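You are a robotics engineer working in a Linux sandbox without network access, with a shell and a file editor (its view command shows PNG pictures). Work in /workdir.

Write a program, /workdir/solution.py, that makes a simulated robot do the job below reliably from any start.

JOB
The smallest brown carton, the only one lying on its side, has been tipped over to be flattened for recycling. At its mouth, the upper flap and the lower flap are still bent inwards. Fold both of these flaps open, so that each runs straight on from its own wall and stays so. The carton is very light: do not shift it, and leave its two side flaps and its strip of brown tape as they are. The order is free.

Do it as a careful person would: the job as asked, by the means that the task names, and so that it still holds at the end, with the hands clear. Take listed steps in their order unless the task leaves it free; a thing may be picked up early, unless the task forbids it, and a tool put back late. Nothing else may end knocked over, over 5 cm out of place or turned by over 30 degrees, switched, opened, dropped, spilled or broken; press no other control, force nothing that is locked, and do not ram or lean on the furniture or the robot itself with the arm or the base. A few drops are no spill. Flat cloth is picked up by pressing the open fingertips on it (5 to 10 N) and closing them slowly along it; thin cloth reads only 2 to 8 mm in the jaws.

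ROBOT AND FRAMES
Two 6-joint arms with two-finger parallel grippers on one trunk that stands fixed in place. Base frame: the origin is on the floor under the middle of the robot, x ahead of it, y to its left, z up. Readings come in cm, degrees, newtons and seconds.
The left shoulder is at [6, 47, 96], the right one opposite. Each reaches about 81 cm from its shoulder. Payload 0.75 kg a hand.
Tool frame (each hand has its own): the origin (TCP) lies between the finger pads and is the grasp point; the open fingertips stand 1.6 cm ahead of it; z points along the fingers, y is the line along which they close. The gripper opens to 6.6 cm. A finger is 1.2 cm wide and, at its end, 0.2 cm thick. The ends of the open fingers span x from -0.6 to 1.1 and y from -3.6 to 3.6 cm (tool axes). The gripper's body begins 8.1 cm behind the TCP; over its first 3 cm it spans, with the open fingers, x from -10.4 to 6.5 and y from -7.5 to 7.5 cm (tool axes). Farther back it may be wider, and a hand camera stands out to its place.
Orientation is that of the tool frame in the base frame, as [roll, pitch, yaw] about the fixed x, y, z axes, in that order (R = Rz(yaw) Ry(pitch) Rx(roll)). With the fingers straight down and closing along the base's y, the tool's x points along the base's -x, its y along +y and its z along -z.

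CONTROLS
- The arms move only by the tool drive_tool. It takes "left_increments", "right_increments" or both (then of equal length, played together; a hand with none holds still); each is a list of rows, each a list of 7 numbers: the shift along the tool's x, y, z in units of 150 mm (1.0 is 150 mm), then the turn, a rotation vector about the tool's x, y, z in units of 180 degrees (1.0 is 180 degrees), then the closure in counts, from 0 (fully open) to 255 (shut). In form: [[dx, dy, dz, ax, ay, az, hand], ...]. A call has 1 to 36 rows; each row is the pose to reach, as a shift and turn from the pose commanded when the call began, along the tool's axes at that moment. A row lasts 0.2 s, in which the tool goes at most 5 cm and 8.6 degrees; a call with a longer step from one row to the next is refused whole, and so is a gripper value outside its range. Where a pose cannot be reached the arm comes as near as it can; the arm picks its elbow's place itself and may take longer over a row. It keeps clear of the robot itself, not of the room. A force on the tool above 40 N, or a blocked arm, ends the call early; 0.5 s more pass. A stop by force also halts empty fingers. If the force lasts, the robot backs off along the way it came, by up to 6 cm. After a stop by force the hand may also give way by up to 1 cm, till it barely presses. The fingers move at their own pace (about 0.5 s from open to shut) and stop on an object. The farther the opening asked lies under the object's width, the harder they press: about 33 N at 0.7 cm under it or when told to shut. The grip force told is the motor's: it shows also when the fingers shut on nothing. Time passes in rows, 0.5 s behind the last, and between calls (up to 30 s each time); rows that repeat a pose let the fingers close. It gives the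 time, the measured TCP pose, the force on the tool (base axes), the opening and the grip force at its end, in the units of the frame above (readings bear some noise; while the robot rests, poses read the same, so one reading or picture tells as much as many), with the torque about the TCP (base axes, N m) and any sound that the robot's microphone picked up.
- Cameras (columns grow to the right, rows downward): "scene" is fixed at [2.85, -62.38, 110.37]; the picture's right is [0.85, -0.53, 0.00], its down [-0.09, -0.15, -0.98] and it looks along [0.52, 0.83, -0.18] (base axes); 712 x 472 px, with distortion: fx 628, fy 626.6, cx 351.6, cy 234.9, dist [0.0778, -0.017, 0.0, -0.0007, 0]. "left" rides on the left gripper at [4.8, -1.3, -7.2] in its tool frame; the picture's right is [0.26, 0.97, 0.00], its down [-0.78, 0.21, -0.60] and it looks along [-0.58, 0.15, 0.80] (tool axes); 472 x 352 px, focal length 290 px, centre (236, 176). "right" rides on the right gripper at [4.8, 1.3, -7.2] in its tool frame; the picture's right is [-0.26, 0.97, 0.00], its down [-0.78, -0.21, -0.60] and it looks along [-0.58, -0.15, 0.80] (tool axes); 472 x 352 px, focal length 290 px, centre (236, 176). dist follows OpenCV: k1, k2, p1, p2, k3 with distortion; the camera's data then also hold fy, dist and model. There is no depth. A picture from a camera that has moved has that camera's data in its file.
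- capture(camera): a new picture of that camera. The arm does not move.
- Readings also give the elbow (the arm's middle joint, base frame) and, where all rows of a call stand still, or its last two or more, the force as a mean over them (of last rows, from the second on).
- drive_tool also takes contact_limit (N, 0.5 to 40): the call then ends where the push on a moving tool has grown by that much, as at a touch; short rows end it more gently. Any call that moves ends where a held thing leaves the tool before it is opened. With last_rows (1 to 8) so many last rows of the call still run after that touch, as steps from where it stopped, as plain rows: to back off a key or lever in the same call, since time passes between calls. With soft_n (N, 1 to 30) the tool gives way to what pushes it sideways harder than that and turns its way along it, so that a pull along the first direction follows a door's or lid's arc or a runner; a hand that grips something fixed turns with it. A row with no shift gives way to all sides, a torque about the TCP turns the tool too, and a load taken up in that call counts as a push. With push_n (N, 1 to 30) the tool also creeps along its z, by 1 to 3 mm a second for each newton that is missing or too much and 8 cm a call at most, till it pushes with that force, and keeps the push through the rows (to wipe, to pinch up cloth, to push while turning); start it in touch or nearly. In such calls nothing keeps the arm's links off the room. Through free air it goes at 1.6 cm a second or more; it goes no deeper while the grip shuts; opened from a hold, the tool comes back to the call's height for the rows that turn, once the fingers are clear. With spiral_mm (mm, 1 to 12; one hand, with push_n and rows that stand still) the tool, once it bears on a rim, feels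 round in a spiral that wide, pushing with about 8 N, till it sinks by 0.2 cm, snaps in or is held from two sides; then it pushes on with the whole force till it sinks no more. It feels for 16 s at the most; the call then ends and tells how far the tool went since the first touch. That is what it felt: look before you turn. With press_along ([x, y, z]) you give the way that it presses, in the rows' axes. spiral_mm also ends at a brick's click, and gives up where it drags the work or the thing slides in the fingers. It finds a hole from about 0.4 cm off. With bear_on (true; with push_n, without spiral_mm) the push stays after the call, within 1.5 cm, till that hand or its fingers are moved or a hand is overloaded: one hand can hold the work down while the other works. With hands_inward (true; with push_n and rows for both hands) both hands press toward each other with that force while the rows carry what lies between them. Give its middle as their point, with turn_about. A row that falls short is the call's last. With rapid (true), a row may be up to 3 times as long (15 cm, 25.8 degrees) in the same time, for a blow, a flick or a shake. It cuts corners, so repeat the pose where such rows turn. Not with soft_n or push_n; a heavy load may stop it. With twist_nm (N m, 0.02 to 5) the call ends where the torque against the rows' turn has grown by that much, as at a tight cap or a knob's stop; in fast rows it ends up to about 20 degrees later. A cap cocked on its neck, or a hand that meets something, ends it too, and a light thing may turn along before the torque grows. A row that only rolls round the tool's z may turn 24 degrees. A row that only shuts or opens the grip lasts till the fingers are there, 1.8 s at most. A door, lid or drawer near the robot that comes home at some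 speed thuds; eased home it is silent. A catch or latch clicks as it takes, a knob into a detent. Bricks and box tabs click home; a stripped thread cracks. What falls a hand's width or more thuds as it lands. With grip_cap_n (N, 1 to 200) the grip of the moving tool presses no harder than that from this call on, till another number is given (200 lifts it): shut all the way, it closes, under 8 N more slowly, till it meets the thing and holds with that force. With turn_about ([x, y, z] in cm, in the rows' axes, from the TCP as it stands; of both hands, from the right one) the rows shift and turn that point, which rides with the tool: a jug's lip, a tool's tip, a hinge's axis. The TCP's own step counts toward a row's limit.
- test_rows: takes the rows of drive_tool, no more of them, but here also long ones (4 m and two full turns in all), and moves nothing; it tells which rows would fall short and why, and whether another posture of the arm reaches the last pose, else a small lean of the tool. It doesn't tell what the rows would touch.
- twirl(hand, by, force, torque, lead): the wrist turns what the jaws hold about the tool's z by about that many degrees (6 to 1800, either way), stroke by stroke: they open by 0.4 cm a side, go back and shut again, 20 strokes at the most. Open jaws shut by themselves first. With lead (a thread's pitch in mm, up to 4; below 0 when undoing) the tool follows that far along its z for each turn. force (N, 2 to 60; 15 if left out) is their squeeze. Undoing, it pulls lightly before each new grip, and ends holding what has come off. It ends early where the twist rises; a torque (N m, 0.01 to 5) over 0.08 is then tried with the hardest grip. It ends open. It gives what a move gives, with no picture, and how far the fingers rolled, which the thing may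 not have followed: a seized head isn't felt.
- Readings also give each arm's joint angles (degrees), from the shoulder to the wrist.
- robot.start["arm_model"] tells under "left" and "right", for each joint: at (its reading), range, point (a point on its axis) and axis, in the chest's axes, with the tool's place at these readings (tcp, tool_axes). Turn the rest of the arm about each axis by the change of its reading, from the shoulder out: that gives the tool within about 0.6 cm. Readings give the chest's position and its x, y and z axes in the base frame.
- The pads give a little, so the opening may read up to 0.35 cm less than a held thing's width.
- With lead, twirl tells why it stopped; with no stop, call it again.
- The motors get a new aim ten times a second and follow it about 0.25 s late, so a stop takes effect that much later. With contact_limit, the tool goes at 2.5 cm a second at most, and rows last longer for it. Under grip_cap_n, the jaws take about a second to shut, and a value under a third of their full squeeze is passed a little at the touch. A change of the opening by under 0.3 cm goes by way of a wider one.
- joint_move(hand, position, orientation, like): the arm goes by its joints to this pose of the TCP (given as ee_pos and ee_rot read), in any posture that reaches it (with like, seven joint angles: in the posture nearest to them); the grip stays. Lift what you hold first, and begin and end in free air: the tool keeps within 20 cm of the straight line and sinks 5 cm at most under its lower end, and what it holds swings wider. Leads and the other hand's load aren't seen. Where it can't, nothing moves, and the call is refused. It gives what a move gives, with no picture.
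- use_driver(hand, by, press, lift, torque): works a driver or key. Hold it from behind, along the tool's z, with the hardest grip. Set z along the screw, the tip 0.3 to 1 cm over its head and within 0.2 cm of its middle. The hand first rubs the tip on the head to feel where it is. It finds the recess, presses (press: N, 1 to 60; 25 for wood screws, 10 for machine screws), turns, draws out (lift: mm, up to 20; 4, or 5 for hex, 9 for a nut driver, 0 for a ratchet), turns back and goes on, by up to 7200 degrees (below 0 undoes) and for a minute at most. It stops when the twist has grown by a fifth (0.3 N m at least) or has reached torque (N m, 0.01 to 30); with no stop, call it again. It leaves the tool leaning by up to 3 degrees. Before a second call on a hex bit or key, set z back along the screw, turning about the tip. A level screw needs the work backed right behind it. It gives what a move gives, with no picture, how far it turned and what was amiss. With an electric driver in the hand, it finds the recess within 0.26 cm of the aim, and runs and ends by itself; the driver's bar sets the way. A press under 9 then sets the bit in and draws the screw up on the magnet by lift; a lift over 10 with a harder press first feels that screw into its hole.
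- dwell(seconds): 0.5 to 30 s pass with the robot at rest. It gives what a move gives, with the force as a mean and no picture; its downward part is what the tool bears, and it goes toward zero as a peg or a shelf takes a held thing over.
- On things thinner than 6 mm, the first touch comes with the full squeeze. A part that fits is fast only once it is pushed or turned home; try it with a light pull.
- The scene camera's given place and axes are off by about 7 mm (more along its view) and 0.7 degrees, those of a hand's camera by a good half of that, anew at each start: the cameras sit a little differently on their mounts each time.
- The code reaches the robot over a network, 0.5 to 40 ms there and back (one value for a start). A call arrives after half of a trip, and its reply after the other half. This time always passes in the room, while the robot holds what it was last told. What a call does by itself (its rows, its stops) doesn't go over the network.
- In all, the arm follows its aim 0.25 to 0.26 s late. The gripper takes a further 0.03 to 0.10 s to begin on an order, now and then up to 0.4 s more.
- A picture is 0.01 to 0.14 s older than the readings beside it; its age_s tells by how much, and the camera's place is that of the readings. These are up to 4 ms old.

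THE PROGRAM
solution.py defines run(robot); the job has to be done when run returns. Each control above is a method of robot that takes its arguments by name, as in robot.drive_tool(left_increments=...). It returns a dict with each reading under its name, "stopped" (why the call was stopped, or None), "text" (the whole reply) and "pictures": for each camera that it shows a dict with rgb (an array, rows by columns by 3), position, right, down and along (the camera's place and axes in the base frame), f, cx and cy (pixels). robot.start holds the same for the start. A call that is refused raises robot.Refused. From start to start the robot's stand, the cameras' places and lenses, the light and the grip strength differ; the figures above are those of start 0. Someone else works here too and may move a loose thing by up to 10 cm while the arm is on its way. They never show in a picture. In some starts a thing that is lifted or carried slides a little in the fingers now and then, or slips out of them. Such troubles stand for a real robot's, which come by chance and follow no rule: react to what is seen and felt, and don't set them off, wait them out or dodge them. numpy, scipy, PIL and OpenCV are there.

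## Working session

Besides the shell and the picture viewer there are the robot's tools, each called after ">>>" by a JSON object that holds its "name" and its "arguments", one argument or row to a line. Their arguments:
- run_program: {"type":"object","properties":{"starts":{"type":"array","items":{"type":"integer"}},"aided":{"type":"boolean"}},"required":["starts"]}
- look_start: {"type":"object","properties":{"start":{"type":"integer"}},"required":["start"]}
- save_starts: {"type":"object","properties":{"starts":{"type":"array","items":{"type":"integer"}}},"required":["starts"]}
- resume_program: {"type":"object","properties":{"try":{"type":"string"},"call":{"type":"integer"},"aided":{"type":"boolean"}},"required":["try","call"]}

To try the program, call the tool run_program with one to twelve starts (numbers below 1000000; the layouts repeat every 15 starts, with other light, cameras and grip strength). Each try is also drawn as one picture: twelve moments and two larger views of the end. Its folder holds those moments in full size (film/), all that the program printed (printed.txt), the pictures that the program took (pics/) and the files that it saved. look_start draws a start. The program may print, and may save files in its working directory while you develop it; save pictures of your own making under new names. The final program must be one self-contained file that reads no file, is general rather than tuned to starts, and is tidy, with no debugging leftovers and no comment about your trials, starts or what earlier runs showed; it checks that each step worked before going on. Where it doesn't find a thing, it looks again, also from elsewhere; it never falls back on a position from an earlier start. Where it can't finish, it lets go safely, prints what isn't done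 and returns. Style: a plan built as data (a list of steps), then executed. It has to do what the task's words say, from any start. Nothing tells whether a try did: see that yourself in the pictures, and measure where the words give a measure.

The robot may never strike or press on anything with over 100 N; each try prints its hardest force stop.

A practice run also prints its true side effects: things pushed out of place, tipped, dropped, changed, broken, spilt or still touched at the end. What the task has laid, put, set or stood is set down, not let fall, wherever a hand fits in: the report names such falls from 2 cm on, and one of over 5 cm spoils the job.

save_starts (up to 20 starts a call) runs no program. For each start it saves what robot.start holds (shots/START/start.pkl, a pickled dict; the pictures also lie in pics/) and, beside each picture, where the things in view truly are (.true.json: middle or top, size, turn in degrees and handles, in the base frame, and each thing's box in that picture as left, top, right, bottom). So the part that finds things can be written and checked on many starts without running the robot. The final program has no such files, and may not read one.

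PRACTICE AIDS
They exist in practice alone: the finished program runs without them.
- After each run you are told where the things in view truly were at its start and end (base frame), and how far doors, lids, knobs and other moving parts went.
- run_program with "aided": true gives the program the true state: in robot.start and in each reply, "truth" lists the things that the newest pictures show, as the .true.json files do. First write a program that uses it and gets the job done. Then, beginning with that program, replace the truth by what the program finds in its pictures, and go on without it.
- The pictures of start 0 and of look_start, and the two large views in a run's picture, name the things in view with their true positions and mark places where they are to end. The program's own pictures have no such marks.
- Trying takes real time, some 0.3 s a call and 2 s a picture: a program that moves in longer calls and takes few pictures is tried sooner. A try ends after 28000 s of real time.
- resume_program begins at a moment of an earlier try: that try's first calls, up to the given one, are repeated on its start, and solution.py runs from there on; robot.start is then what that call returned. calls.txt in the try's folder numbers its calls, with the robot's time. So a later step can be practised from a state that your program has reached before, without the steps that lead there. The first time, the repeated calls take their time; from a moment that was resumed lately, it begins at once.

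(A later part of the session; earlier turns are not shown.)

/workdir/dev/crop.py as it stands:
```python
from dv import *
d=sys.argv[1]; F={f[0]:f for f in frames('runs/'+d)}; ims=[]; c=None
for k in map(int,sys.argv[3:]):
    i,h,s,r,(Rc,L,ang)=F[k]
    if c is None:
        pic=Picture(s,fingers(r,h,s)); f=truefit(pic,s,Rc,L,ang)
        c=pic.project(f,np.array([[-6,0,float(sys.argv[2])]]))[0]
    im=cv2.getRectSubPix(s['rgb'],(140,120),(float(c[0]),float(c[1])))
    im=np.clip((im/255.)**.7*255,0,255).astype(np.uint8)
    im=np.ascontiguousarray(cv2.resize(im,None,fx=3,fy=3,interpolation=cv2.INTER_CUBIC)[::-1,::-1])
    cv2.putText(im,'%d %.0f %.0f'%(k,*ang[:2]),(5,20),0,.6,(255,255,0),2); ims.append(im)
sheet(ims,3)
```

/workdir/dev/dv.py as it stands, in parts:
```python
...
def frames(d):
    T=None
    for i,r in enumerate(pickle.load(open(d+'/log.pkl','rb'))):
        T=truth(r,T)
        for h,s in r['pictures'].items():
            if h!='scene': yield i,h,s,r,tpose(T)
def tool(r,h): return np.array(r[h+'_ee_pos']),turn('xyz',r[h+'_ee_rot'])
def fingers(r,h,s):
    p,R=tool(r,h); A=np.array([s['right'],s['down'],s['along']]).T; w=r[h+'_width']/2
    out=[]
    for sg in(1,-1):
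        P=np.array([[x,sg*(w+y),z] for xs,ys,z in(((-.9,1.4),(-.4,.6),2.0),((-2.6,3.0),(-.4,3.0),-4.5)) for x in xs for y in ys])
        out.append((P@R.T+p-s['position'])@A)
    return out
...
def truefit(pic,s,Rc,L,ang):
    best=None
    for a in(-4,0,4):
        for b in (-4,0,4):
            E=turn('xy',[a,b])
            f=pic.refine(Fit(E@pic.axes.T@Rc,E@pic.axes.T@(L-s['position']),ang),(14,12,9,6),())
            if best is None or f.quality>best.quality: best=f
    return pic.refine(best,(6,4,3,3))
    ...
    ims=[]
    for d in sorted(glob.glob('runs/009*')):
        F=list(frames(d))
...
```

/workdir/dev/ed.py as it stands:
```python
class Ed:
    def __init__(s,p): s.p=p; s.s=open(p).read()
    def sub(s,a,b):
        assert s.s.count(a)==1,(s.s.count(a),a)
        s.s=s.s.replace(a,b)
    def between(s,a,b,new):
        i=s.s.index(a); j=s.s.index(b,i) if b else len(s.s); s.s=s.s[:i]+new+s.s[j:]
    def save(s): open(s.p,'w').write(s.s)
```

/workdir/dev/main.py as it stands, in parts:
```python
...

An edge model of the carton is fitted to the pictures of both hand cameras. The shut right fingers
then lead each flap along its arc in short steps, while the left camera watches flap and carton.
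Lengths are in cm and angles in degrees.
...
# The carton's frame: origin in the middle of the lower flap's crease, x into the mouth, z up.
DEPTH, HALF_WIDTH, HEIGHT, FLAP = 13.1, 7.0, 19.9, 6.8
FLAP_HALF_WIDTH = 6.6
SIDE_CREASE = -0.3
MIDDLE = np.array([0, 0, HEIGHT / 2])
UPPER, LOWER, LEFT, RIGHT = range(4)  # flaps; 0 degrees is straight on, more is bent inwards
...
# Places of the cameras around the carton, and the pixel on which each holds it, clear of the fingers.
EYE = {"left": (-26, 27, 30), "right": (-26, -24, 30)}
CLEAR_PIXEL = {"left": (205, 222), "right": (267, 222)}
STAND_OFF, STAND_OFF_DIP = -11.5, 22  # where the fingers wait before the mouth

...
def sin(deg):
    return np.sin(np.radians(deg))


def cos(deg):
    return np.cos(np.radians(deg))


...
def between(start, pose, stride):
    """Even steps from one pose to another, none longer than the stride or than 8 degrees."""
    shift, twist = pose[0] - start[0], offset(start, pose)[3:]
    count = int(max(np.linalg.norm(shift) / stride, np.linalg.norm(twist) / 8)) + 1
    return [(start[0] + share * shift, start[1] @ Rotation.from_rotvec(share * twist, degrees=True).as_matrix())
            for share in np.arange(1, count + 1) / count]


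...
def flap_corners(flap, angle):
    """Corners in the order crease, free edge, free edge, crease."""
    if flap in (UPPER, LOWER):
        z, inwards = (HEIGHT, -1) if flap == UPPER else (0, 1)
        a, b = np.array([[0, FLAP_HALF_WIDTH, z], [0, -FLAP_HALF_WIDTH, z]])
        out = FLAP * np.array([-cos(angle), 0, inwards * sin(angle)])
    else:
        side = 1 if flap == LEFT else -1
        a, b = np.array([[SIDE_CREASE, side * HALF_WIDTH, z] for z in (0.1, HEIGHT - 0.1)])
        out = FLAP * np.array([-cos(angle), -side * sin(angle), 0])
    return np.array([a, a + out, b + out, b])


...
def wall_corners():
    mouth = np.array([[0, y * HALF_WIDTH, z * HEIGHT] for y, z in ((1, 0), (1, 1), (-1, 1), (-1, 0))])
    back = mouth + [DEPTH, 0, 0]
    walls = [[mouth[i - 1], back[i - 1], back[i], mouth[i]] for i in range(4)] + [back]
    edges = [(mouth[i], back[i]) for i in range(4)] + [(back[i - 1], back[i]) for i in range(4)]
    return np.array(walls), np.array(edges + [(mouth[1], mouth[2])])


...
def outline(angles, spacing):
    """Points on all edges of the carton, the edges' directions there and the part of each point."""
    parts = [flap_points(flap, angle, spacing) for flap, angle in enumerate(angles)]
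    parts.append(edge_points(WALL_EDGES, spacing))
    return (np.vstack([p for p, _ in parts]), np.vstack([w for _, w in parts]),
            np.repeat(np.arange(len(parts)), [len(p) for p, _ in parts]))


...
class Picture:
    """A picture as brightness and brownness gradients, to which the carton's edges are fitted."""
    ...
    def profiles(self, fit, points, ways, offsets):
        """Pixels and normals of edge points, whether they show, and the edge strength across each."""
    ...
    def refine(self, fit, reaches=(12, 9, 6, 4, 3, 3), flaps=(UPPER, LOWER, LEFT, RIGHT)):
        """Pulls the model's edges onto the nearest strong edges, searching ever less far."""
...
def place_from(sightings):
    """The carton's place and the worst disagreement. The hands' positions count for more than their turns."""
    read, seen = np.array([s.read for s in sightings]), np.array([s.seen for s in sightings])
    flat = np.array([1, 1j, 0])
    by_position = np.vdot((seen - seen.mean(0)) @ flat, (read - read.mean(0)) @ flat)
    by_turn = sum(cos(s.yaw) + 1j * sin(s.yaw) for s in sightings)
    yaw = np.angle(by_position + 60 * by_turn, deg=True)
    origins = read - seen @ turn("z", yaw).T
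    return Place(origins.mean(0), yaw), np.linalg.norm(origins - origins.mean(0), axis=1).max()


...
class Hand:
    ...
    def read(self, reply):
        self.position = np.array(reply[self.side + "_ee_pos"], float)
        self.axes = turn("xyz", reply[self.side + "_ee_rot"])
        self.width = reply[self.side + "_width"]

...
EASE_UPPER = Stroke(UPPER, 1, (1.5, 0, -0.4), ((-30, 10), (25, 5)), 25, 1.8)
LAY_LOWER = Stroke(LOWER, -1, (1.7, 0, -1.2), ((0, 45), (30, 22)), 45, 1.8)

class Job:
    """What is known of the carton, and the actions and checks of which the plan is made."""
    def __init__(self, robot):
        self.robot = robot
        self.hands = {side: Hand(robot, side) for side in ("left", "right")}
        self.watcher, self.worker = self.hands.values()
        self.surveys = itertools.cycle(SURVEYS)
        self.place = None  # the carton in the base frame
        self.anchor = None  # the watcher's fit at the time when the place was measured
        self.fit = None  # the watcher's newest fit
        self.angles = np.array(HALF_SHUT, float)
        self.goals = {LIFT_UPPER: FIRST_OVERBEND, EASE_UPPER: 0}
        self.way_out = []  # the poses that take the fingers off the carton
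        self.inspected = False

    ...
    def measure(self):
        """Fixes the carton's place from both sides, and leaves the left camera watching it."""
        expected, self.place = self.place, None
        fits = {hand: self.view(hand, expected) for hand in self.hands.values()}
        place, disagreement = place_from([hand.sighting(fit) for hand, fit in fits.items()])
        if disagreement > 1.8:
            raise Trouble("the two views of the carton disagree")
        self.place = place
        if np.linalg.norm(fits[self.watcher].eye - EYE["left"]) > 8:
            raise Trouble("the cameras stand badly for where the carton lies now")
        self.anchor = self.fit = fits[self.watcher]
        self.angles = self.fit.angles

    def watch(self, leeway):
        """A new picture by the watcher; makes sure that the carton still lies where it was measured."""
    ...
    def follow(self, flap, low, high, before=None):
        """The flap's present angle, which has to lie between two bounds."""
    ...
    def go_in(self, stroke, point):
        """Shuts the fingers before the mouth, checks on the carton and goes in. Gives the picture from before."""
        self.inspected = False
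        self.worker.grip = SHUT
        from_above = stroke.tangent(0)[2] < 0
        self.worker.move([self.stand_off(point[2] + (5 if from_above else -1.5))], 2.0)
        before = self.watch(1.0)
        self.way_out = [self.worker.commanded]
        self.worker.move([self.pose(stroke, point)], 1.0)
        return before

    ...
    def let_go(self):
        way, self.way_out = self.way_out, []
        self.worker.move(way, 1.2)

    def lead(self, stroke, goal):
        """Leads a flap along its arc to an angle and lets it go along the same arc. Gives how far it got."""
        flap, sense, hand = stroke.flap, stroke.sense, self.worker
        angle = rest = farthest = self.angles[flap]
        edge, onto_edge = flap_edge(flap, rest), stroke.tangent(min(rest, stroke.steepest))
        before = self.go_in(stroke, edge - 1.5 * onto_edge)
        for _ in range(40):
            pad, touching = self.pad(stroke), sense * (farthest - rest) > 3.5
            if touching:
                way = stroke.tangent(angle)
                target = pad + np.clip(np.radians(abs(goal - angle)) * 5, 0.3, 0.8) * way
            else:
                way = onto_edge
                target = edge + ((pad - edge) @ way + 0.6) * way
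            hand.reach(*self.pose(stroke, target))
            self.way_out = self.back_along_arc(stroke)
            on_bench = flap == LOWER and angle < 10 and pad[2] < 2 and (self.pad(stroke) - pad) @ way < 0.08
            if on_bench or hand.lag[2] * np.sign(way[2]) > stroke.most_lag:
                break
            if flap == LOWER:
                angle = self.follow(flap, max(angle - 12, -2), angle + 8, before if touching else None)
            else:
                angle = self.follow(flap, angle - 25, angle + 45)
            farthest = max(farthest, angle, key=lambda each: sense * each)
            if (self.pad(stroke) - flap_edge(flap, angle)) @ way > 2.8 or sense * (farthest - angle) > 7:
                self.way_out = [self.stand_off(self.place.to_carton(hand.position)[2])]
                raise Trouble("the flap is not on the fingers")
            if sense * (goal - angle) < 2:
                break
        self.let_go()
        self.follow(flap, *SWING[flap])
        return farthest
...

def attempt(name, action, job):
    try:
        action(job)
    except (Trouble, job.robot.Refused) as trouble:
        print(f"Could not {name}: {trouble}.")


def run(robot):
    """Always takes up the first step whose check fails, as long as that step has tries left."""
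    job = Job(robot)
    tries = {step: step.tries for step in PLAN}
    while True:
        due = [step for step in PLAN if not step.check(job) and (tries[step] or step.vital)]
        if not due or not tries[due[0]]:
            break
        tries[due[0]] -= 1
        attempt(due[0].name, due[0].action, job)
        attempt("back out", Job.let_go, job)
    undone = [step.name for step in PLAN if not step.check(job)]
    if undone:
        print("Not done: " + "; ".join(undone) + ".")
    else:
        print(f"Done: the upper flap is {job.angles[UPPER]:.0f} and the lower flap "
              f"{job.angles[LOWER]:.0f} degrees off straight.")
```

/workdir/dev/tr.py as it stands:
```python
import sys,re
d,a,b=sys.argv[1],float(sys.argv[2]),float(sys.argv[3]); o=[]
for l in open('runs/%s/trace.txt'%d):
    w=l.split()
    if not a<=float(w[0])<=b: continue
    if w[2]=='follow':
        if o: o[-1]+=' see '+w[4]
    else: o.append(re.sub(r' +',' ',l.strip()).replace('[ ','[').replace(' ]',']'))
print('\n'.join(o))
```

>>> {"name": "run_program", "arguments": {
  "starts": [1,5,7],
  "aided": true
}}

```text
start 1: the program ran to its end; ended at 88 s after 118 calls; force stops 0; side effects: none; picture: runs/015_start1/film.png
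truly, at the start (base frame, cm): small carton top front flap middle [45.8, -4.6, 74.5], turned to 43.2 degrees (shut 90.0, open 0.0); small carton top back flap middle [46.3, -4.7, 89.1], turned to 56.5 degrees (shut 90.0, open 0.0); small carton top right flap middle [44.5, -12.7, 82.0], turned to -19.6 degrees (shut 90.0, open 0.0); small carton end panel middle [54.5, -4.8, 92.0], turned to 0.0 degrees (shut 0.0, open 88.0); small carton tape middle [55.7, -4.8, 92.6], turned -91.0 degrees; small carton top left flap middle [44.7, 3.0, 82.0], turned to -12.7 degrees (shut 90.0, open 0.0); small carton tape length middle [59.1, -4.9, 92.2], turned to 23.3 degrees (shut 0.0, open 165.0); small carton side panel middle [54.4, -11.7, 82.1], turned to -0.0 degrees (shut 0.0, open 88.0); small carton far side panel middle [54.7, 2.1, 82.1], turned to -0.0 degrees (shut 0.0, open 88.0); small carton middle [54.6, -4.8, 72.2], turned -91.0 degrees; small carton bottom front flap middle [60.9, -4.9, 75.6], turned to 90.2 degrees (shut 90.0, open 0.0)
truly, at the end (base frame, cm): small carton top front flap middle [45.0, -4.6, 72.5], turned to 6.7 degrees (shut 90.0, open 0.0); small carton top back flap middle [44.9, -4.6, 92.0], turned to -0.9 degrees (shut 90.0, open 0.0); small carton top right flap middle [44.6, -12.6, 82.0], turned to -19.6 degrees (shut 90.0, open 0.0); small carton top left flap middle [44.8, 3.1, 82.0], turned to -12.7 degrees (shut 90.0, open 0.0); small carton side panel middle [54.5, -11.7, 82.1], turned to 0.0 degrees (shut 0.0, open 88.0); small carton end panel middle [54.6, -4.8, 92.0], turned to 0.0 degrees (shut 0.0, open 88.0); small carton far side panel middle [54.8, 2.1, 82.1], turned to -0.0 degrees (shut 0.0, open 88.0); small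 carton tape middle [55.8, -4.8, 92.6], turned -91.0 degrees; small carton tape length middle [59.2, -4.9, 92.2], turned to 23.1 degrees (shut 0.0, open 165.0); small carton bottom back flap middle [61.0, -4.9, 88.6], turned to 89.8 degrees (shut 90.0, open 0.0); small carton middle [54.7, -4.8, 72.2], turned -91.0 degrees; small carton bottom left flap middle [61.4, -1.4, 82.1], turned to 90.0 degrees (shut 90.0, open 0.0); small carton bottom front flap middle [61.0, -4.9, 75.6], turned to 90.2 degrees (shut 90.0, open 0.0)
truly, parts that move: small carton top front flap turns from 90 (shut) to 0 (open) degrees: 43.2 at the start, 1.5 to 43.2 on the way, 6.7 at the end; small carton top back flap turns from 90 (shut) to 0 (open) degrees: 56.5 at the start, -33.2 to 56.5 on the way, -0.9 at the end; small carton top right flap turns from 90 (shut) to 0 (open) degrees: -19.6 at the start, -19.6 to -19.6 on the way, -19.6 at the end; small carton end panel turns from 0 (shut) to 88 (open) degrees: 0 at the start, 0 to 0 on the way, 0 at the end; small carton top left flap turns from 90 (shut) to 0 (open) degrees: -12.7 at the start, -12.7 to -12.7 on the way, -12.7 at the end; small carton tape length turns from 0 (shut) to 165 (open) degrees: 23.3 at the start, 23.1 to 23.3 on the way, 23.1 at the end; small carton side panel turns from 0 (shut) to 88 (open) degrees: -0 at the start, -0 to -0 on the way, 0 at the end; small carton far side panel turns from 0 (shut) to 88 (open) degrees: -0 at the start, -0 to -0 on the way, -0 at the end
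measure t 15.3 [ 0.1  -0.43 -0.61] -2.1
fold_upper t 45.7 seen [11. 40.] true [ 11.2  43.1 -12.7 -19.6] shift [0.1 0.1 0. ] tip 0.6
fold_upper t 67.0 seen [-3. 40.] true [ -2.1  43.1 -12.7 -19.6] shift [0.1 0.1 0. ] tip 0.2
fold_lower t 81.2 seen [-3.  5.] true [ -0.9   6.7 -12.7 -19.6] shift [0.1 0.1 0. ] tip 0.1
inspect t 88.3 seen [-2.  6.] true [ -0.9   6.7 -12.7 -19.6] shift [0.1 0.1 0. ] tip 0.1
Done: the upper flap is -2 and the lower flap 6 degrees off straight.

start 5: the program ran to its end; ended at 90 s after 120 calls; force stops 0; side effects: none; picture: runs/015_start5/film.png
truly, at the start (base frame, cm): small carton top front flap middle [45.8, 0.3, 74.5], turned to 43.2 degrees (shut 90.0, open 0.0); small carton top back flap middle [46.3, 0.3, 89.1], turned to 56.5 degrees (shut 90.0, open 0.0); small carton top right flap middle [44.5, -7.7, 82.0], turned to -19.6 degrees (shut 90.0, open 0.0); small carton end panel middle [54.5, 0.2, 92.0], turned to 0.0 degrees (shut 0.0, open 88.0); small carton tape middle [55.7, 0.2, 92.6], turned -91.0 degrees; small carton top left flap middle [44.7, 8.0, 82.0], turned to -12.7 degrees (shut 90.0, open 0.0); small carton side panel middle [54.4, -6.7, 82.1], turned to -0.0 degrees (shut 0.0, open 88.0); small carton tape length middle [59.1, 0.1, 92.2], turned to 23.3 degrees (shut 0.0, open 165.0); small carton far side panel middle [54.7, 7.1, 82.1], turned to -0.0 degrees (shut 0.0, open 88.0); small carton middle [54.6, 0.2, 72.2], turned -91.0 degrees; small carton bottom front flap middle [60.9, 0.1, 75.6], turned to 90.2 degrees (shut 90.0, open 0.0)
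truly, at the end (base frame, cm): small carton top front flap middle [45.0, 0.2, 72.5], turned to 6.7 degrees (shut 90.0, open 0.0); small carton top back flap middle [44.9, 0.2, 92.0], turned to -0.3 degrees (shut 90.0, open 0.0); small carton top right flap middle [44.7, -7.8, 82.0], turned to -19.6 degrees (shut 90.0, open 0.0); small carton top left flap middle [44.7, 7.9, 82.0], turned to -12.7 degrees (shut 90.0, open 0.0); small carton side panel middle [54.6, -6.7, 82.1], turned to 0.0 degrees (shut 0.0, open 88.0); small carton end panel middle [54.6, 0.2, 92.0], turned to 0.0 degrees (shut 0.0, open 88.0); small carton far side panel middle [54.7, 7.1, 82.1], turned to -0.0 degrees (shut 0.0, open 88.0); small carton tape middle [55.8, 0.2, 92.6], turned -90.0 degrees; small carton tape length middle [59.2, 0.1, 92.2], turned to 23.1 degrees (shut 0.0, open 165.0); small carton bottom back flap middle [60.9, 0.1, 88.6], turned to 89.8 degrees (shut 90.0, open 0.0); small carton middle [54.7, 0.2, 72.2], turned -90.0 degrees; small carton bottom left flap middle [61.3, 3.6, 82.1], turned to 90.0 degrees (shut 90.0, open 0.0); small carton bottom front flap middle [61.0, 0.1, 75.6], turned to 90.2 degrees (shut 90.0, open 0.0)
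truly, parts that move: small carton top front flap turns from 90 (shut) to 0 (open) degrees: 43.2 at the start, 0 to 43.2 on the way, 6.7 at the end; small carton top back flap turns from 90 (shut) to 0 (open) degrees: 56.5 at the start, -33 to 56.5 on the way, -0.3 at the end; small carton top right flap turns from 90 (shut) to 0 (open) degrees: -19.6 at the start, -19.6 to -19.6 on the way, -19.6 at the end; small carton end panel turns from 0 (shut) to 88 (open) degrees: 0 at the start, 0 to 0 on the way, 0 at the end; small carton top left flap turns from 90 (shut) to 0 (open) degrees: -12.7 at the start, -12.7 to -12.7 on the way, -12.7 at the end; small carton side panel turns from 0 (shut) to 88 (open) degrees: -0 at the start, -0 to -0 on the way, 0 at the end; small carton tape length turns from 0 (shut) to 165 (open) degrees: 23.3 at the start, 23.1 to 23.3 on the way, 23.1 at the end; small carton far side panel turns from 0 (shut) to 88 (open) degrees: -0 at the start, -0 to -0 on the way, -0 at the end
measure t 15.7 [ 0.26  0.15 -0.89] -0.9
fold_upper t 46.1 seen [13. 41.] true [ 12.   43.1 -12.7 -19.6] shift [0.1 0.  0. ] tip 0.4
fold_upper t 67.7 seen [-3. 41.] true [ -1.9  43.1 -12.7 -19.6] shift [ 0.1 -0.1  0. ] tip 0.2
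fold_lower t 82.8 seen [-3.  4.] true [ -0.3   6.7 -12.7 -19.6] shift [ 0.1 -0.1  0. ] tip 0.1
inspect t 89.9 seen [-2.  6.] true [ -0.3   6.7 -12.7 -19.6] shift [ 0.1 -0.1  0. ] tip 0.1
Done: the upper flap is -2 and the lower flap 6 degrees off straight.

start 7: the program ran to its end; ended at 93 s after 121 calls; force stops 0; side effects: none; picture: runs/015_start7/film.png
truly, at the start (base frame, cm): small carton top front flap middle [45.8, -4.6, 74.5], turned to 43.2 degrees (shut 90.0, open 0.0); small carton top back flap middle [46.3, -4.7, 89.1], turned to 56.5 degrees (shut 90.0, open 0.0); small carton top left flap middle [44.7, 3.0, 82.0], turned to -12.7 degrees (shut 90.0, open 0.0); small carton top right flap middle [44.5, -12.7, 82.0], turned to -19.6 degrees (shut 90.0, open 0.0); small carton end panel middle [54.5, -4.8, 92.0], turned to 0.0 degrees (shut 0.0, open 88.0); small carton tape middle [55.7, -4.8, 92.6], turned -91.0 degrees; small carton far side panel middle [54.7, 2.1, 82.1], turned to -0.0 degrees (shut 0.0, open 88.0); small carton side panel middle [54.4, -11.7, 82.1], turned to -0.0 degrees (shut 0.0, open 88.0); small carton tape length middle [59.1, -4.9, 92.2], turned to 23.3 degrees (shut 0.0, open 165.0); small carton middle [54.6, -4.8, 72.2], turned -91.0 degrees; small carton bottom front flap middle [60.9, -4.9, 75.6], turned to 90.2 degrees (shut 90.0, open 0.0)
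truly, at the end (base frame, cm): small carton top front flap middle [45.0, -4.4, 72.5], turned to 6.7 degrees (shut 90.0, open 0.0); small carton top back flap middle [44.9, -4.4, 92.1], turned to -2.2 degrees (shut 90.0, open 0.0); small carton top right flap middle [44.6, -12.4, 82.0], turned to -19.6 degrees (shut 90.0, open 0.0); small carton top left flap middle [45.0, 3.3, 82.0], turned to -12.7 degrees (shut 90.0, open 0.0); small carton side panel middle [54.5, -11.6, 82.1], turned to 0.0 degrees (shut 0.0, open 88.0); small carton end panel middle [54.7, -4.7, 92.0], turned to 0.0 degrees (shut 0.0, open 88.0); small carton far side panel middle [54.9, 2.2, 82.1], turned to -0.0 degrees (shut 0.0, open 88.0); small carton tape middle [55.9, -4.7, 92.6], turned -92.0 degrees; small carton tape length middle [59.3, -4.8, 92.2], turned to 23.1 degrees (shut 0.0, open 165.0); small carton bottom back flap middle [61.0, -4.9, 88.6], turned to 89.8 degrees (shut 90.0, open 0.0); small carton bottom right flap middle [61.3, -8.4, 82.1], turned to 90.0 degrees (shut 90.0, open 0.0); small carton bottom left flap middle [61.5, -1.4, 82.1], turned to 90.0 degrees (shut 90.0, open 0.0); small carton middle [54.7, -4.7, 72.2], turned -92.0 degrees; small carton bottom front flap middle [61.0, -4.9, 75.6], turned to 90.2 degrees (shut 90.0, open 0.0)
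truly, parts that move: small carton top front flap turns from 90 (shut) to 0 (open) degrees: 43.2 at the start, 0.2 to 43.2 on the way, 6.7 at the end; small carton top back flap turns from 90 (shut) to 0 (open) degrees: 56.5 at the start, -34.3 to 56.5 on the way, -2.2 at the end; small carton top left flap turns from 90 (shut) to 0 (open) degrees: -12.7 at the start, -12.7 to -12.7 on the way, -12.7 at the end; small carton top right flap turns from 90 (shut) to 0 (open) degrees: -19.6 at the start, -19.6 to -19.6 on the way, -19.6 at the end; small carton end panel turns from 0 (shut) to 88 (open) degrees: 0 at the start, 0 to 0 on the way, 0 at the end; small carton far side panel turns from 0 (shut) to 88 (open) degrees: -0 at the start, -0 to -0 on the way, -0 at the end; small carton side panel turns from 0 (shut) to 88 (open) degrees: -0 at the start, -0 to -0 on the way, 0 at the end; small carton tape length turns from 0 (shut) to 165 (open) degrees: 23.3 at the start, 23.1 to 23.3 on the way, 23.1 at the end
measure t 15.1 [ 0.15 -0.19 -0.59] -0.7
fold_upper t 44.7 seen [12. 40.] true [ 12.3  43.1 -12.7 -19.6] shift [0.1 0.3 0. ] tip 0.8
fold_upper t 65.8 seen [-5. 40.] true [ -3.3  43.1 -12.7 -19.6] shift [0.1 0.3 0. ] tip 0.4
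fold_lower t 75.3 seen [-5. 20.] true [ -2.4   0.2 -12.7 -19.6] shift [0.1 0.2 0. ] tip 0.4
Could not fold the lower flap open: the flap is lost from sight.
measure t 85.8 [-0.07 -0.18 -0.25] -1.5
inspect t 93.0 seen [-3.  5.] true [ -2.2   6.7 -12.7 -19.6] shift [0.1 0.2 0. ] tip 0.2
Done: the upper flap is -3 and the lower flap 5 degrees off straight.
```

```bash
cd /workdir; cp dev/main.py dev/main_v1.py; python3 dev/tr.py 015_start7 66 80;  python3 dev/tr.py 015_start5 69 83; grep "follow L" runs/015_start7/trace.txt; python3 dev/crop.py 015_start7 3 $(grep "follow L" runs/015_start7/trace.txt | head -8 | tail -7 | head -6| awk '{print $2}')
```

```text
67.1 43 r [-11.1 -0.8 10.2] lag [-0.2 0.4 -0.3] [-3.3 43.1] [0.1 0.3 0.]
69.7 44 r [-2.4 -0.5 6.3] lag [-0. 0.2 -0.4] [-3.3 43.1] [0.2 0.3 0.1]
70.6 44 r [-2.5 -0.5 5.7] lag [-0.2 0.3 -0.3] [-3.2 37.7] [0.1 0.2 0.] see 38
71.5 45 r [-3. -0.2 5.4] lag [-0.2 0.2 -0.3] [-3. 34.1] [0.1 0.2 0.] see 33
72.5 46 r [-3.3 -0.2 4.9] lag [-0.3 0. -0.6] [-2.9 29.8] [0.1 0.2 0.] see 29
73.4 47 r [-3.5 -0.2 4.5] lag [-0.5 -0.1 -0.9] [-2.7 26.2] [0.1 0.2 0.] see 25
74.4 48 r [-3.9 -0.5 3.7] lag [-0.4 -0. -0.9] [-2.6 19.2] [0.1 0.2 0.] see 20
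75.3 49 r [-4.2 -0.6 2.6] lag [-0.4 0.3 -0.5] [-2.4 0.2] [0.1 0.2 0.] see None
75.3 50 fold_lower t 75.3 seen [-5. 20.] true [-2.4 0.2 -12.7 -19.6] shift [0.1 0.2 0.] tip 0.4
78.9 50 r [-11.2 -0.6 8.1] lag [-0.2 0.4 1.2] [-2.2 6.7] [0.1 0.2 0.]
79.6 50 l [-20.6 22.8 24.2] lag [0. -0.3 -0.3] [-2.2 6.7] [0.1 0.2 0.]
69.1 43 r [-11. 0.3 10.1] lag [-0.2 0.2 -0.5] [-1.9 43.1] [0.1 -0.1 0.]
71.7 44 r [-2.3 0.3 6.] lag [0.1 -0. -0.3] [-1.9 43.1] [0.1 -0.1 0.]
72.6 44 r [-2.3 0.3 5.6] lag [-0.1 0. -0.5] [-1.8 41.1] [0.1 -0.1 0.] see 40
73.6 45 r [-2.3 0.4 5.4] lag [-0.4 -0. -0.7] [-1.6 38.9] [0.1 -0.1 0.] see 39
74.6 46 r [-2.8 0.5 5.1] lag [-0.4 -0.2 -0.8] [-1.5 35.4] [0.1 -0.1 0.] see 34
75.5 47 r [-3.2 0.3 4.3] lag [-0.5 -0.2 -0.7] [-1.3 28.4] [0.1 -0.1 0.] see 28
76.5 48 r [-3.5 0.2 3.6] lag [-0.5 -0.1 -0.7] [-1.2 22.1] [0.1 -0.1 0.] see 22
77.5 49 r [-3.9 0.1 2.7] lag [-0.4 0.1 -0.6] [-1. 9.6] [0.1 -0.1 0.] see 10
78.5 50 r [-4. 0.6 2.3] lag [-0.4 -0.1 -1.] [-0.8 0.1] [0.1 -0.1 0.] see 3
79.2 51 r [-4. 0.7 2.2] lag [-0.4 -0.5 -1.3] [-0.6 0.1] [0.1 -0.1 0.] see 1
82.8 52 r [-11. 0.1 7.5] lag [-0.2 0.3 1.6] [-0.3 6.7] [0.1 -0.1 0.] see 4
82.8 53 fold_lower t 82.8 seen [-3. 4.] true [-0.3 6.7 -12.7 -19.6] shift [0.1 -0.1 0.] tip 0.1
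82.8 53 r [-11. 0.1 7.5] lag [-0.2 0.3 1.6] [-0.3 6.7] [0.1 -0.1 0.]
70.6 45     follow L 38 true 37.7 q 0.54 0.79 0.93
71.5 46     follow L 33 true 34.1 q 0.50 0.80 0.83
72.5 47     follow L 29 true 29.8 q 0.49 0.80 0.85
73.4 48     follow L 25 true 26.2 q 0.47 0.80 0.84
74.4 49     follow L 20 true 19.2 q 0.47 0.80 0.80
75.3 50     follow L None true 0.2 q 0.17 0.80 None
93.0 54     follow L 5 true 6.7 q 0.67 0.81 0.23
```

View /workdir/pics/m.png

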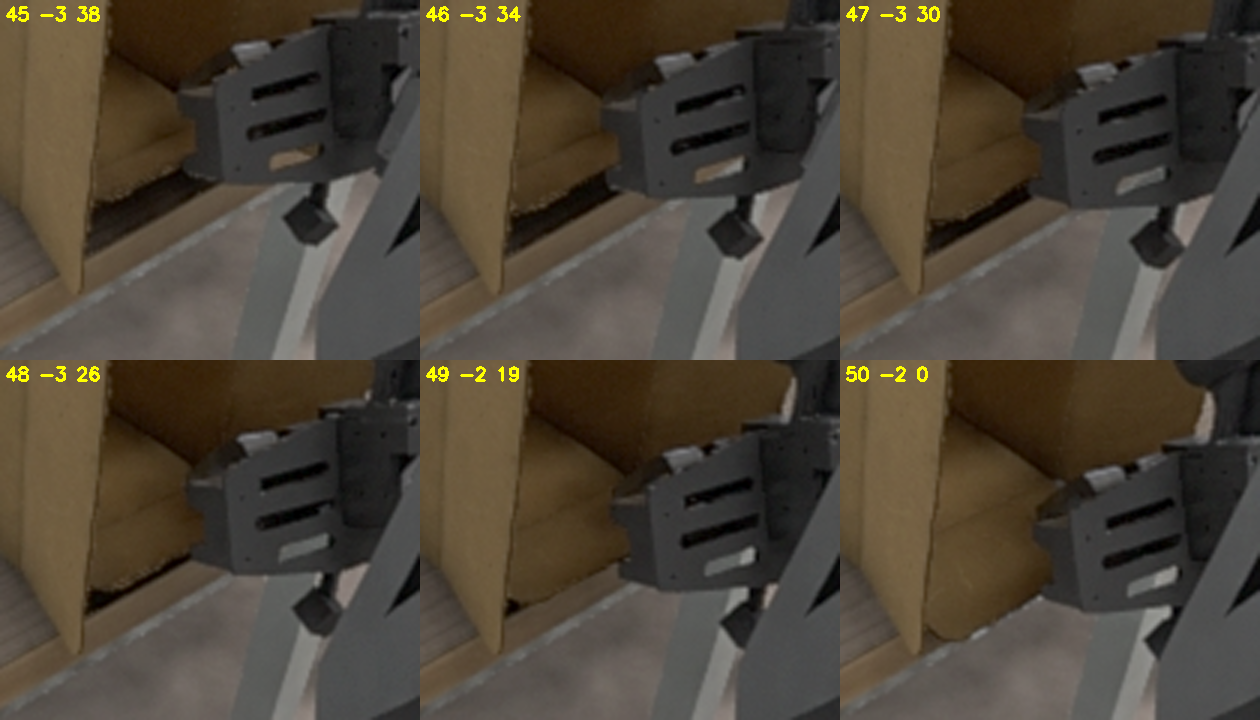

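```bash
cd /workdir; cat > dev/cal.py <<'E'
from dv import *
import main
D=[]
for d in sorted(glob.glob('runs/009*')+glob.glob('runs/013*0')+glob.glob('runs/015*')):
    F=list(frames(d)); L_=[f for f in F if f[1]=='left']
    pick=[F[0],F[1],L_[-1]] if '009' in d else F[:4]+[L_[-1]]
    for i,h,s,r,(Rc,L,ang) in pick:
        pic=Picture(s,fingers(r,h,s)); D.append([pic,truefit(pic,s,Rc,L,ang),ang,Rc,L,s,r,h])
print(len(D))
P=dict(DEPTH=13.1,HALF_WIDTH=7.0,HEIGHT=19.9,FLAP=6.8,FLAP_HALF_WIDTH=6.6,SIDE_CREASE=-.3,SL=6.8,Z0=.1,Z1=.1,LZ=0.,LL=6.8)
def fc(flap,angle):
    if flap in (0,1):
        z,inw=(P['HEIGHT'],-1) if flap==0 else (P['LZ'],1)
        a,b=np.array([[0,P['FLAP_HALF_WIDTH'],z],[0,-P['FLAP_HALF_WIDTH'],z]]); out=P['FLAP' if flap==0 else 'LL']*np.array([-cos(angle),0,inw*sin(angle)])
    else:
        sd=1 if flap==2 else -1
        a,b=np.array([[P['SIDE_CREASE'],sd*P['HALF_WIDTH'],z] for z in(P['Z0'],P['HEIGHT']-P['Z1'])]); out=P['SL']*np.array([-cos(angle),-sd*sin(angle),0])
    return np.array([a,a+out,b+out,b])
main.flap_corners=fc
def ev(keep=False):
    for k in('DEPTH','HALF_WIDTH','HEIGHT'): setattr(main,k,P[k])
    main.WALLS,main.WALL_EDGES=main.wall_corners(); q=[]
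    for e in D:
        pic,f,ang=e[:3]; f=pic.refine(replace(f,angles=ang),(4,3,2),())
        pts,w,_=outline(f.angles,.5); _,_,seen,st=pic.profiles(f,pts,w,np.array([-.5,0,.5])); q.append(st[seen].mean())
        if keep: e[1]=f
    return np.mean(q)
def rep():
    A=[];T=[]
    for pic,f,ang,Rc,L,s,r,h in D:
        f=pic.refine(f,(6,4,3,3)); E=Rc@f.rot.T@pic.axes.T; p,R=tool(r,h)
        A.append(f.angles-ang); T.append(L+Rc@f.eye+E@(p-s['position'])-p)
    print('ang',np.mean(A,0),np.std(A,0),'tcp',np.mean(T,0),np.std(T,0))
best=ev(True); print(best); rep()
for step in(.2,.1,.1):
    for k in P:
        if k=='HEIGHT': continue
        for sg in(1,-1):
            ok=False
            while True:
                P[k]+=sg*step; q=ev()
                if q>best+1e-4: best=q; ok=True
                else: P[k]-=sg*step; break
            if ok: break
    ev(True); best=ev(); print(round(best,4),{k:round(v,2) for k,v in P.items()}); rep()
E
time python3 dev/cal.py
```

```text
32
0.7442532186557044
ang [-2.34 -2.22  0.4   0.77] [1.49 1.12 1.34 1.38] tcp [ 0.05 -0.06  0.44] [0.38 0.61 0.51]
0.7644 {'DEPTH': 13.1, 'HALF_WIDTH': 6.8, 'HEIGHT': 19.9, 'FLAP': 6.8, 'FLAP_HALF_WIDTH': 6.6, 'SIDE_CREASE': -0.1, 'SL': 6.8, 'Z0': 0.5, 'Z1': 0.5, 'LZ': 0.0, 'LL': 6.6}
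ang [-0.39 -0.64 -0.34  1.18] [2.18 1.27 1.44 1.42] tcp [ 0.42 -0.2   0.21] [0.42 0.91 0.54]
0.768 {'DEPTH': 13.0, 'HALF_WIDTH': 6.8, 'HEIGHT': 19.9, 'FLAP': 6.7, 'FLAP_HALF_WIDTH': 6.5, 'SIDE_CREASE': 0.0, 'SL': 6.8, 'Z0': 0.5, 'Z1': 0.4, 'LZ': 0.0, 'LL': 6.6}
ang [-0.86  0.17  0.32  1.48] [1.66 1.33 1.43 1.09] tcp [ 0.55 -0.26  0.19] [0.39 0.99 0.57]
0.7685 {'DEPTH': 12.9, 'HALF_WIDTH': 6.8, 'HEIGHT': 19.9, 'FLAP': 6.7, 'FLAP_HALF_WIDTH': 6.5, 'SIDE_CREASE': 0.0, 'SL': 6.8, 'Z0': 0.5, 'Z1': 0.4, 'LZ': 0.0, 'LL': 6.7}
ang [-0.99  0.37  0.34  1.33] [1.73 1.58 1.41 1.13] tcp [ 0.59 -0.26  0.22] [0.38 0.98 0.57]
real	0m23.498s
user	0m23.454s
sys	0m0.179s
```

```bash
cd /workdir; python3 - <<'E'
s=open('dev/cal.py').read(); s=s[:s.index('best=ev(True)')]
s+='''
P0=dict(P)
for v in (dict(Z0=.45,Z1=.45),dict(Z0=.5,Z1=.5,HEIGHT=20.1,HALF_WIDTH=6.95,SIDE_CREASE=-.15),dict(Z0=.5,Z1=.5,HEIGHT=20.1,HALF_WIDTH=6.9,SIDE_CREASE=0),dict(Z0=.5,Z1=.5,HEIGHT=20.1,HALF_WIDTH=6.9,SIDE_CREASE=-.3),dict(Z0=.5,Z1=.5,HEIGHT=20.0,HALF_WIDTH=6.9,SIDE_CREASE=-.2)):
    P.update(P0); P.update(v); ev(True); print(v,round(ev(True),4)); rep()
'''
open('dev/cal2.py','w').write(s)
E
python3 dev/cal2.py
```

```text
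32
{'Z0': 0.45, 'Z1': 0.45} 0.7539
ang [-1.37 -1.52  0.85  2.45] [1.83 1.44 1.77 2.29] tcp [ 0.1  -0.14  0.24] [0.37 0.64 0.57]
{'Z0': 0.5, 'Z1': 0.5, 'HEIGHT': 20.1, 'HALF_WIDTH': 6.95, 'SIDE_CREASE': -0.15} 0.7654
ang [-1.11 -0.21  0.21  1.52] [1.51 1.39 1.25 1.17] tcp [ 0.2  -0.09  0.51] [0.4  0.67 0.55]
{'Z0': 0.5, 'Z1': 0.5, 'HEIGHT': 20.1, 'HALF_WIDTH': 6.9, 'SIDE_CREASE': 0} 0.7649
ang [-0.52  0.51  0.27  1.07] [1.91 1.76 1.51 1.16] tcp [ 0.29 -0.15  0.5 ] [0.41 0.79 0.55]
{'Z0': 0.5, 'Z1': 0.5, 'HEIGHT': 20.1, 'HALF_WIDTH': 6.9, 'SIDE_CREASE': -0.3} 0.7622
ang [-1.49 -0.48 -0.69  1.21] [1.49 1.24 1.41 1.12] tcp [ 0.23 -0.03  0.56] [0.4  0.66 0.56]
{'Z0': 0.5, 'Z1': 0.5, 'HEIGHT': 20.0, 'HALF_WIDTH': 6.9, 'SIDE_CREASE': -0.2} 0.7644
ang [-0.99 -0.41 -0.04  1.57] [1.69 1.37 1.25 1.14] tcp [ 0.26 -0.11  0.36] [0.39 0.73 0.56]
```

```bash
cd /workdir; python3 - <<'E'
import sys; sys.path.insert(0,'dev')
from ed import Ed
e=Ed('dev/main.py')
e.sub("13.1, 7.0, 19.9, 6.8","13.1, 6.95, 20.0, 6.8")
e.sub("SIDE_CREASE = -0.3","SIDE_CREASE, SIDE_INSET = -0.2, 0.5")
e.sub("for z in (0.1, HEIGHT - 0.1)","for z in (SIDE_INSET, HEIGHT - SIDE_INSET)")
e.sub("(1.7, 0, -1.2), ((0, 45), (30, 22))","(1.7, 0, -0.7), ((0, 45), (34, 22))")
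e.sub("edge - 1.5 * onto_edge","edge - 1.9 * onto_edge")
e.sub('''                angle = self.follow(flap, max(angle - 12, -2), angle + 8, before if touching else None)
            else:
                angle = self.follow(flap, angle - 25, angle + 45)
''','''                angle = self.follow(flap, max(angle - 25, -2), angle + 5, before)
            else:
                angle = self.follow(flap, angle - 14, angle + 5)
''')
e.sub('''            if flap == LOWER:
                angle = self''','''            if flap == UPPER:
                angle = self.follow(flap, angle - 25, angle + 45)
            elif touching:  # the bench's own edges lie close behind the lower flap
                angle = self''')
e.sub("self.watch(1.0)","self.watch(1.2)")
e.sub('''        if np.linalg.norm(fits[self.watcher].eye - EYE["left"]) > 8:''','''        left, right = self.hands.values()
        self.watcher, self.worker = (left, right) if place.origin[1] < RIGHT_ARM_UP_TO else (right, left)
        if np.linalg.norm(fits[self.watcher].eye - EYE[self.watcher.side]) > 8:''')
e.sub('"right": (-26, -24, 30)}','"right": (-27, -25, 30)}')
e.sub("STAND_OFF, STAND_OFF_DIP =","RIGHT_ARM_UP_TO = 2.0  # a carton farther to the left than this is worked by the left arm\nSTAND_OFF, STAND_OFF_DIP =")
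e.sub("and leaves the left camera watching it","and leaves one camera watching it")
e.sub("The shut right fingers\nthen lead each flap along its arc in short steps, while the left camera watches flap and carton.","One hand's shut fingers\nthen lead each flap along its arc in short steps, while the other hand's camera watches flap and carton.")
e.s=e.s.replace("            self.anchor = None\n            raise","            raise")
e.between("def attempt(","def run(",'''def attempt(job, name, action):
    """Runs an action and tells whether it came to its end."""
    try:
        action(job)
    except (Trouble, job.robot.Refused) as trouble:
        print(f"Could not {name}: {trouble}.")
        return False
    return True


''')
e.sub('''        attempt(due[0].name, due[0].action, job)
        attempt("back out", Job.let_go, job)''','''        if not attempt(job, due[0].name, due[0].action):
            attempt(job, "back out", Job.back_out)''')
e.sub('''    def lead(self''','''    def back_out(self):
        """After a trouble the fingers come off the carton, and it has to be measured anew."""
        self.anchor, self.inspected = None, False
        self.let_go()

    def lead(self''')
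e.save()
E
cp dev/main.py solution.py; python3 -c "import solution"
```

```text
(no output)
```

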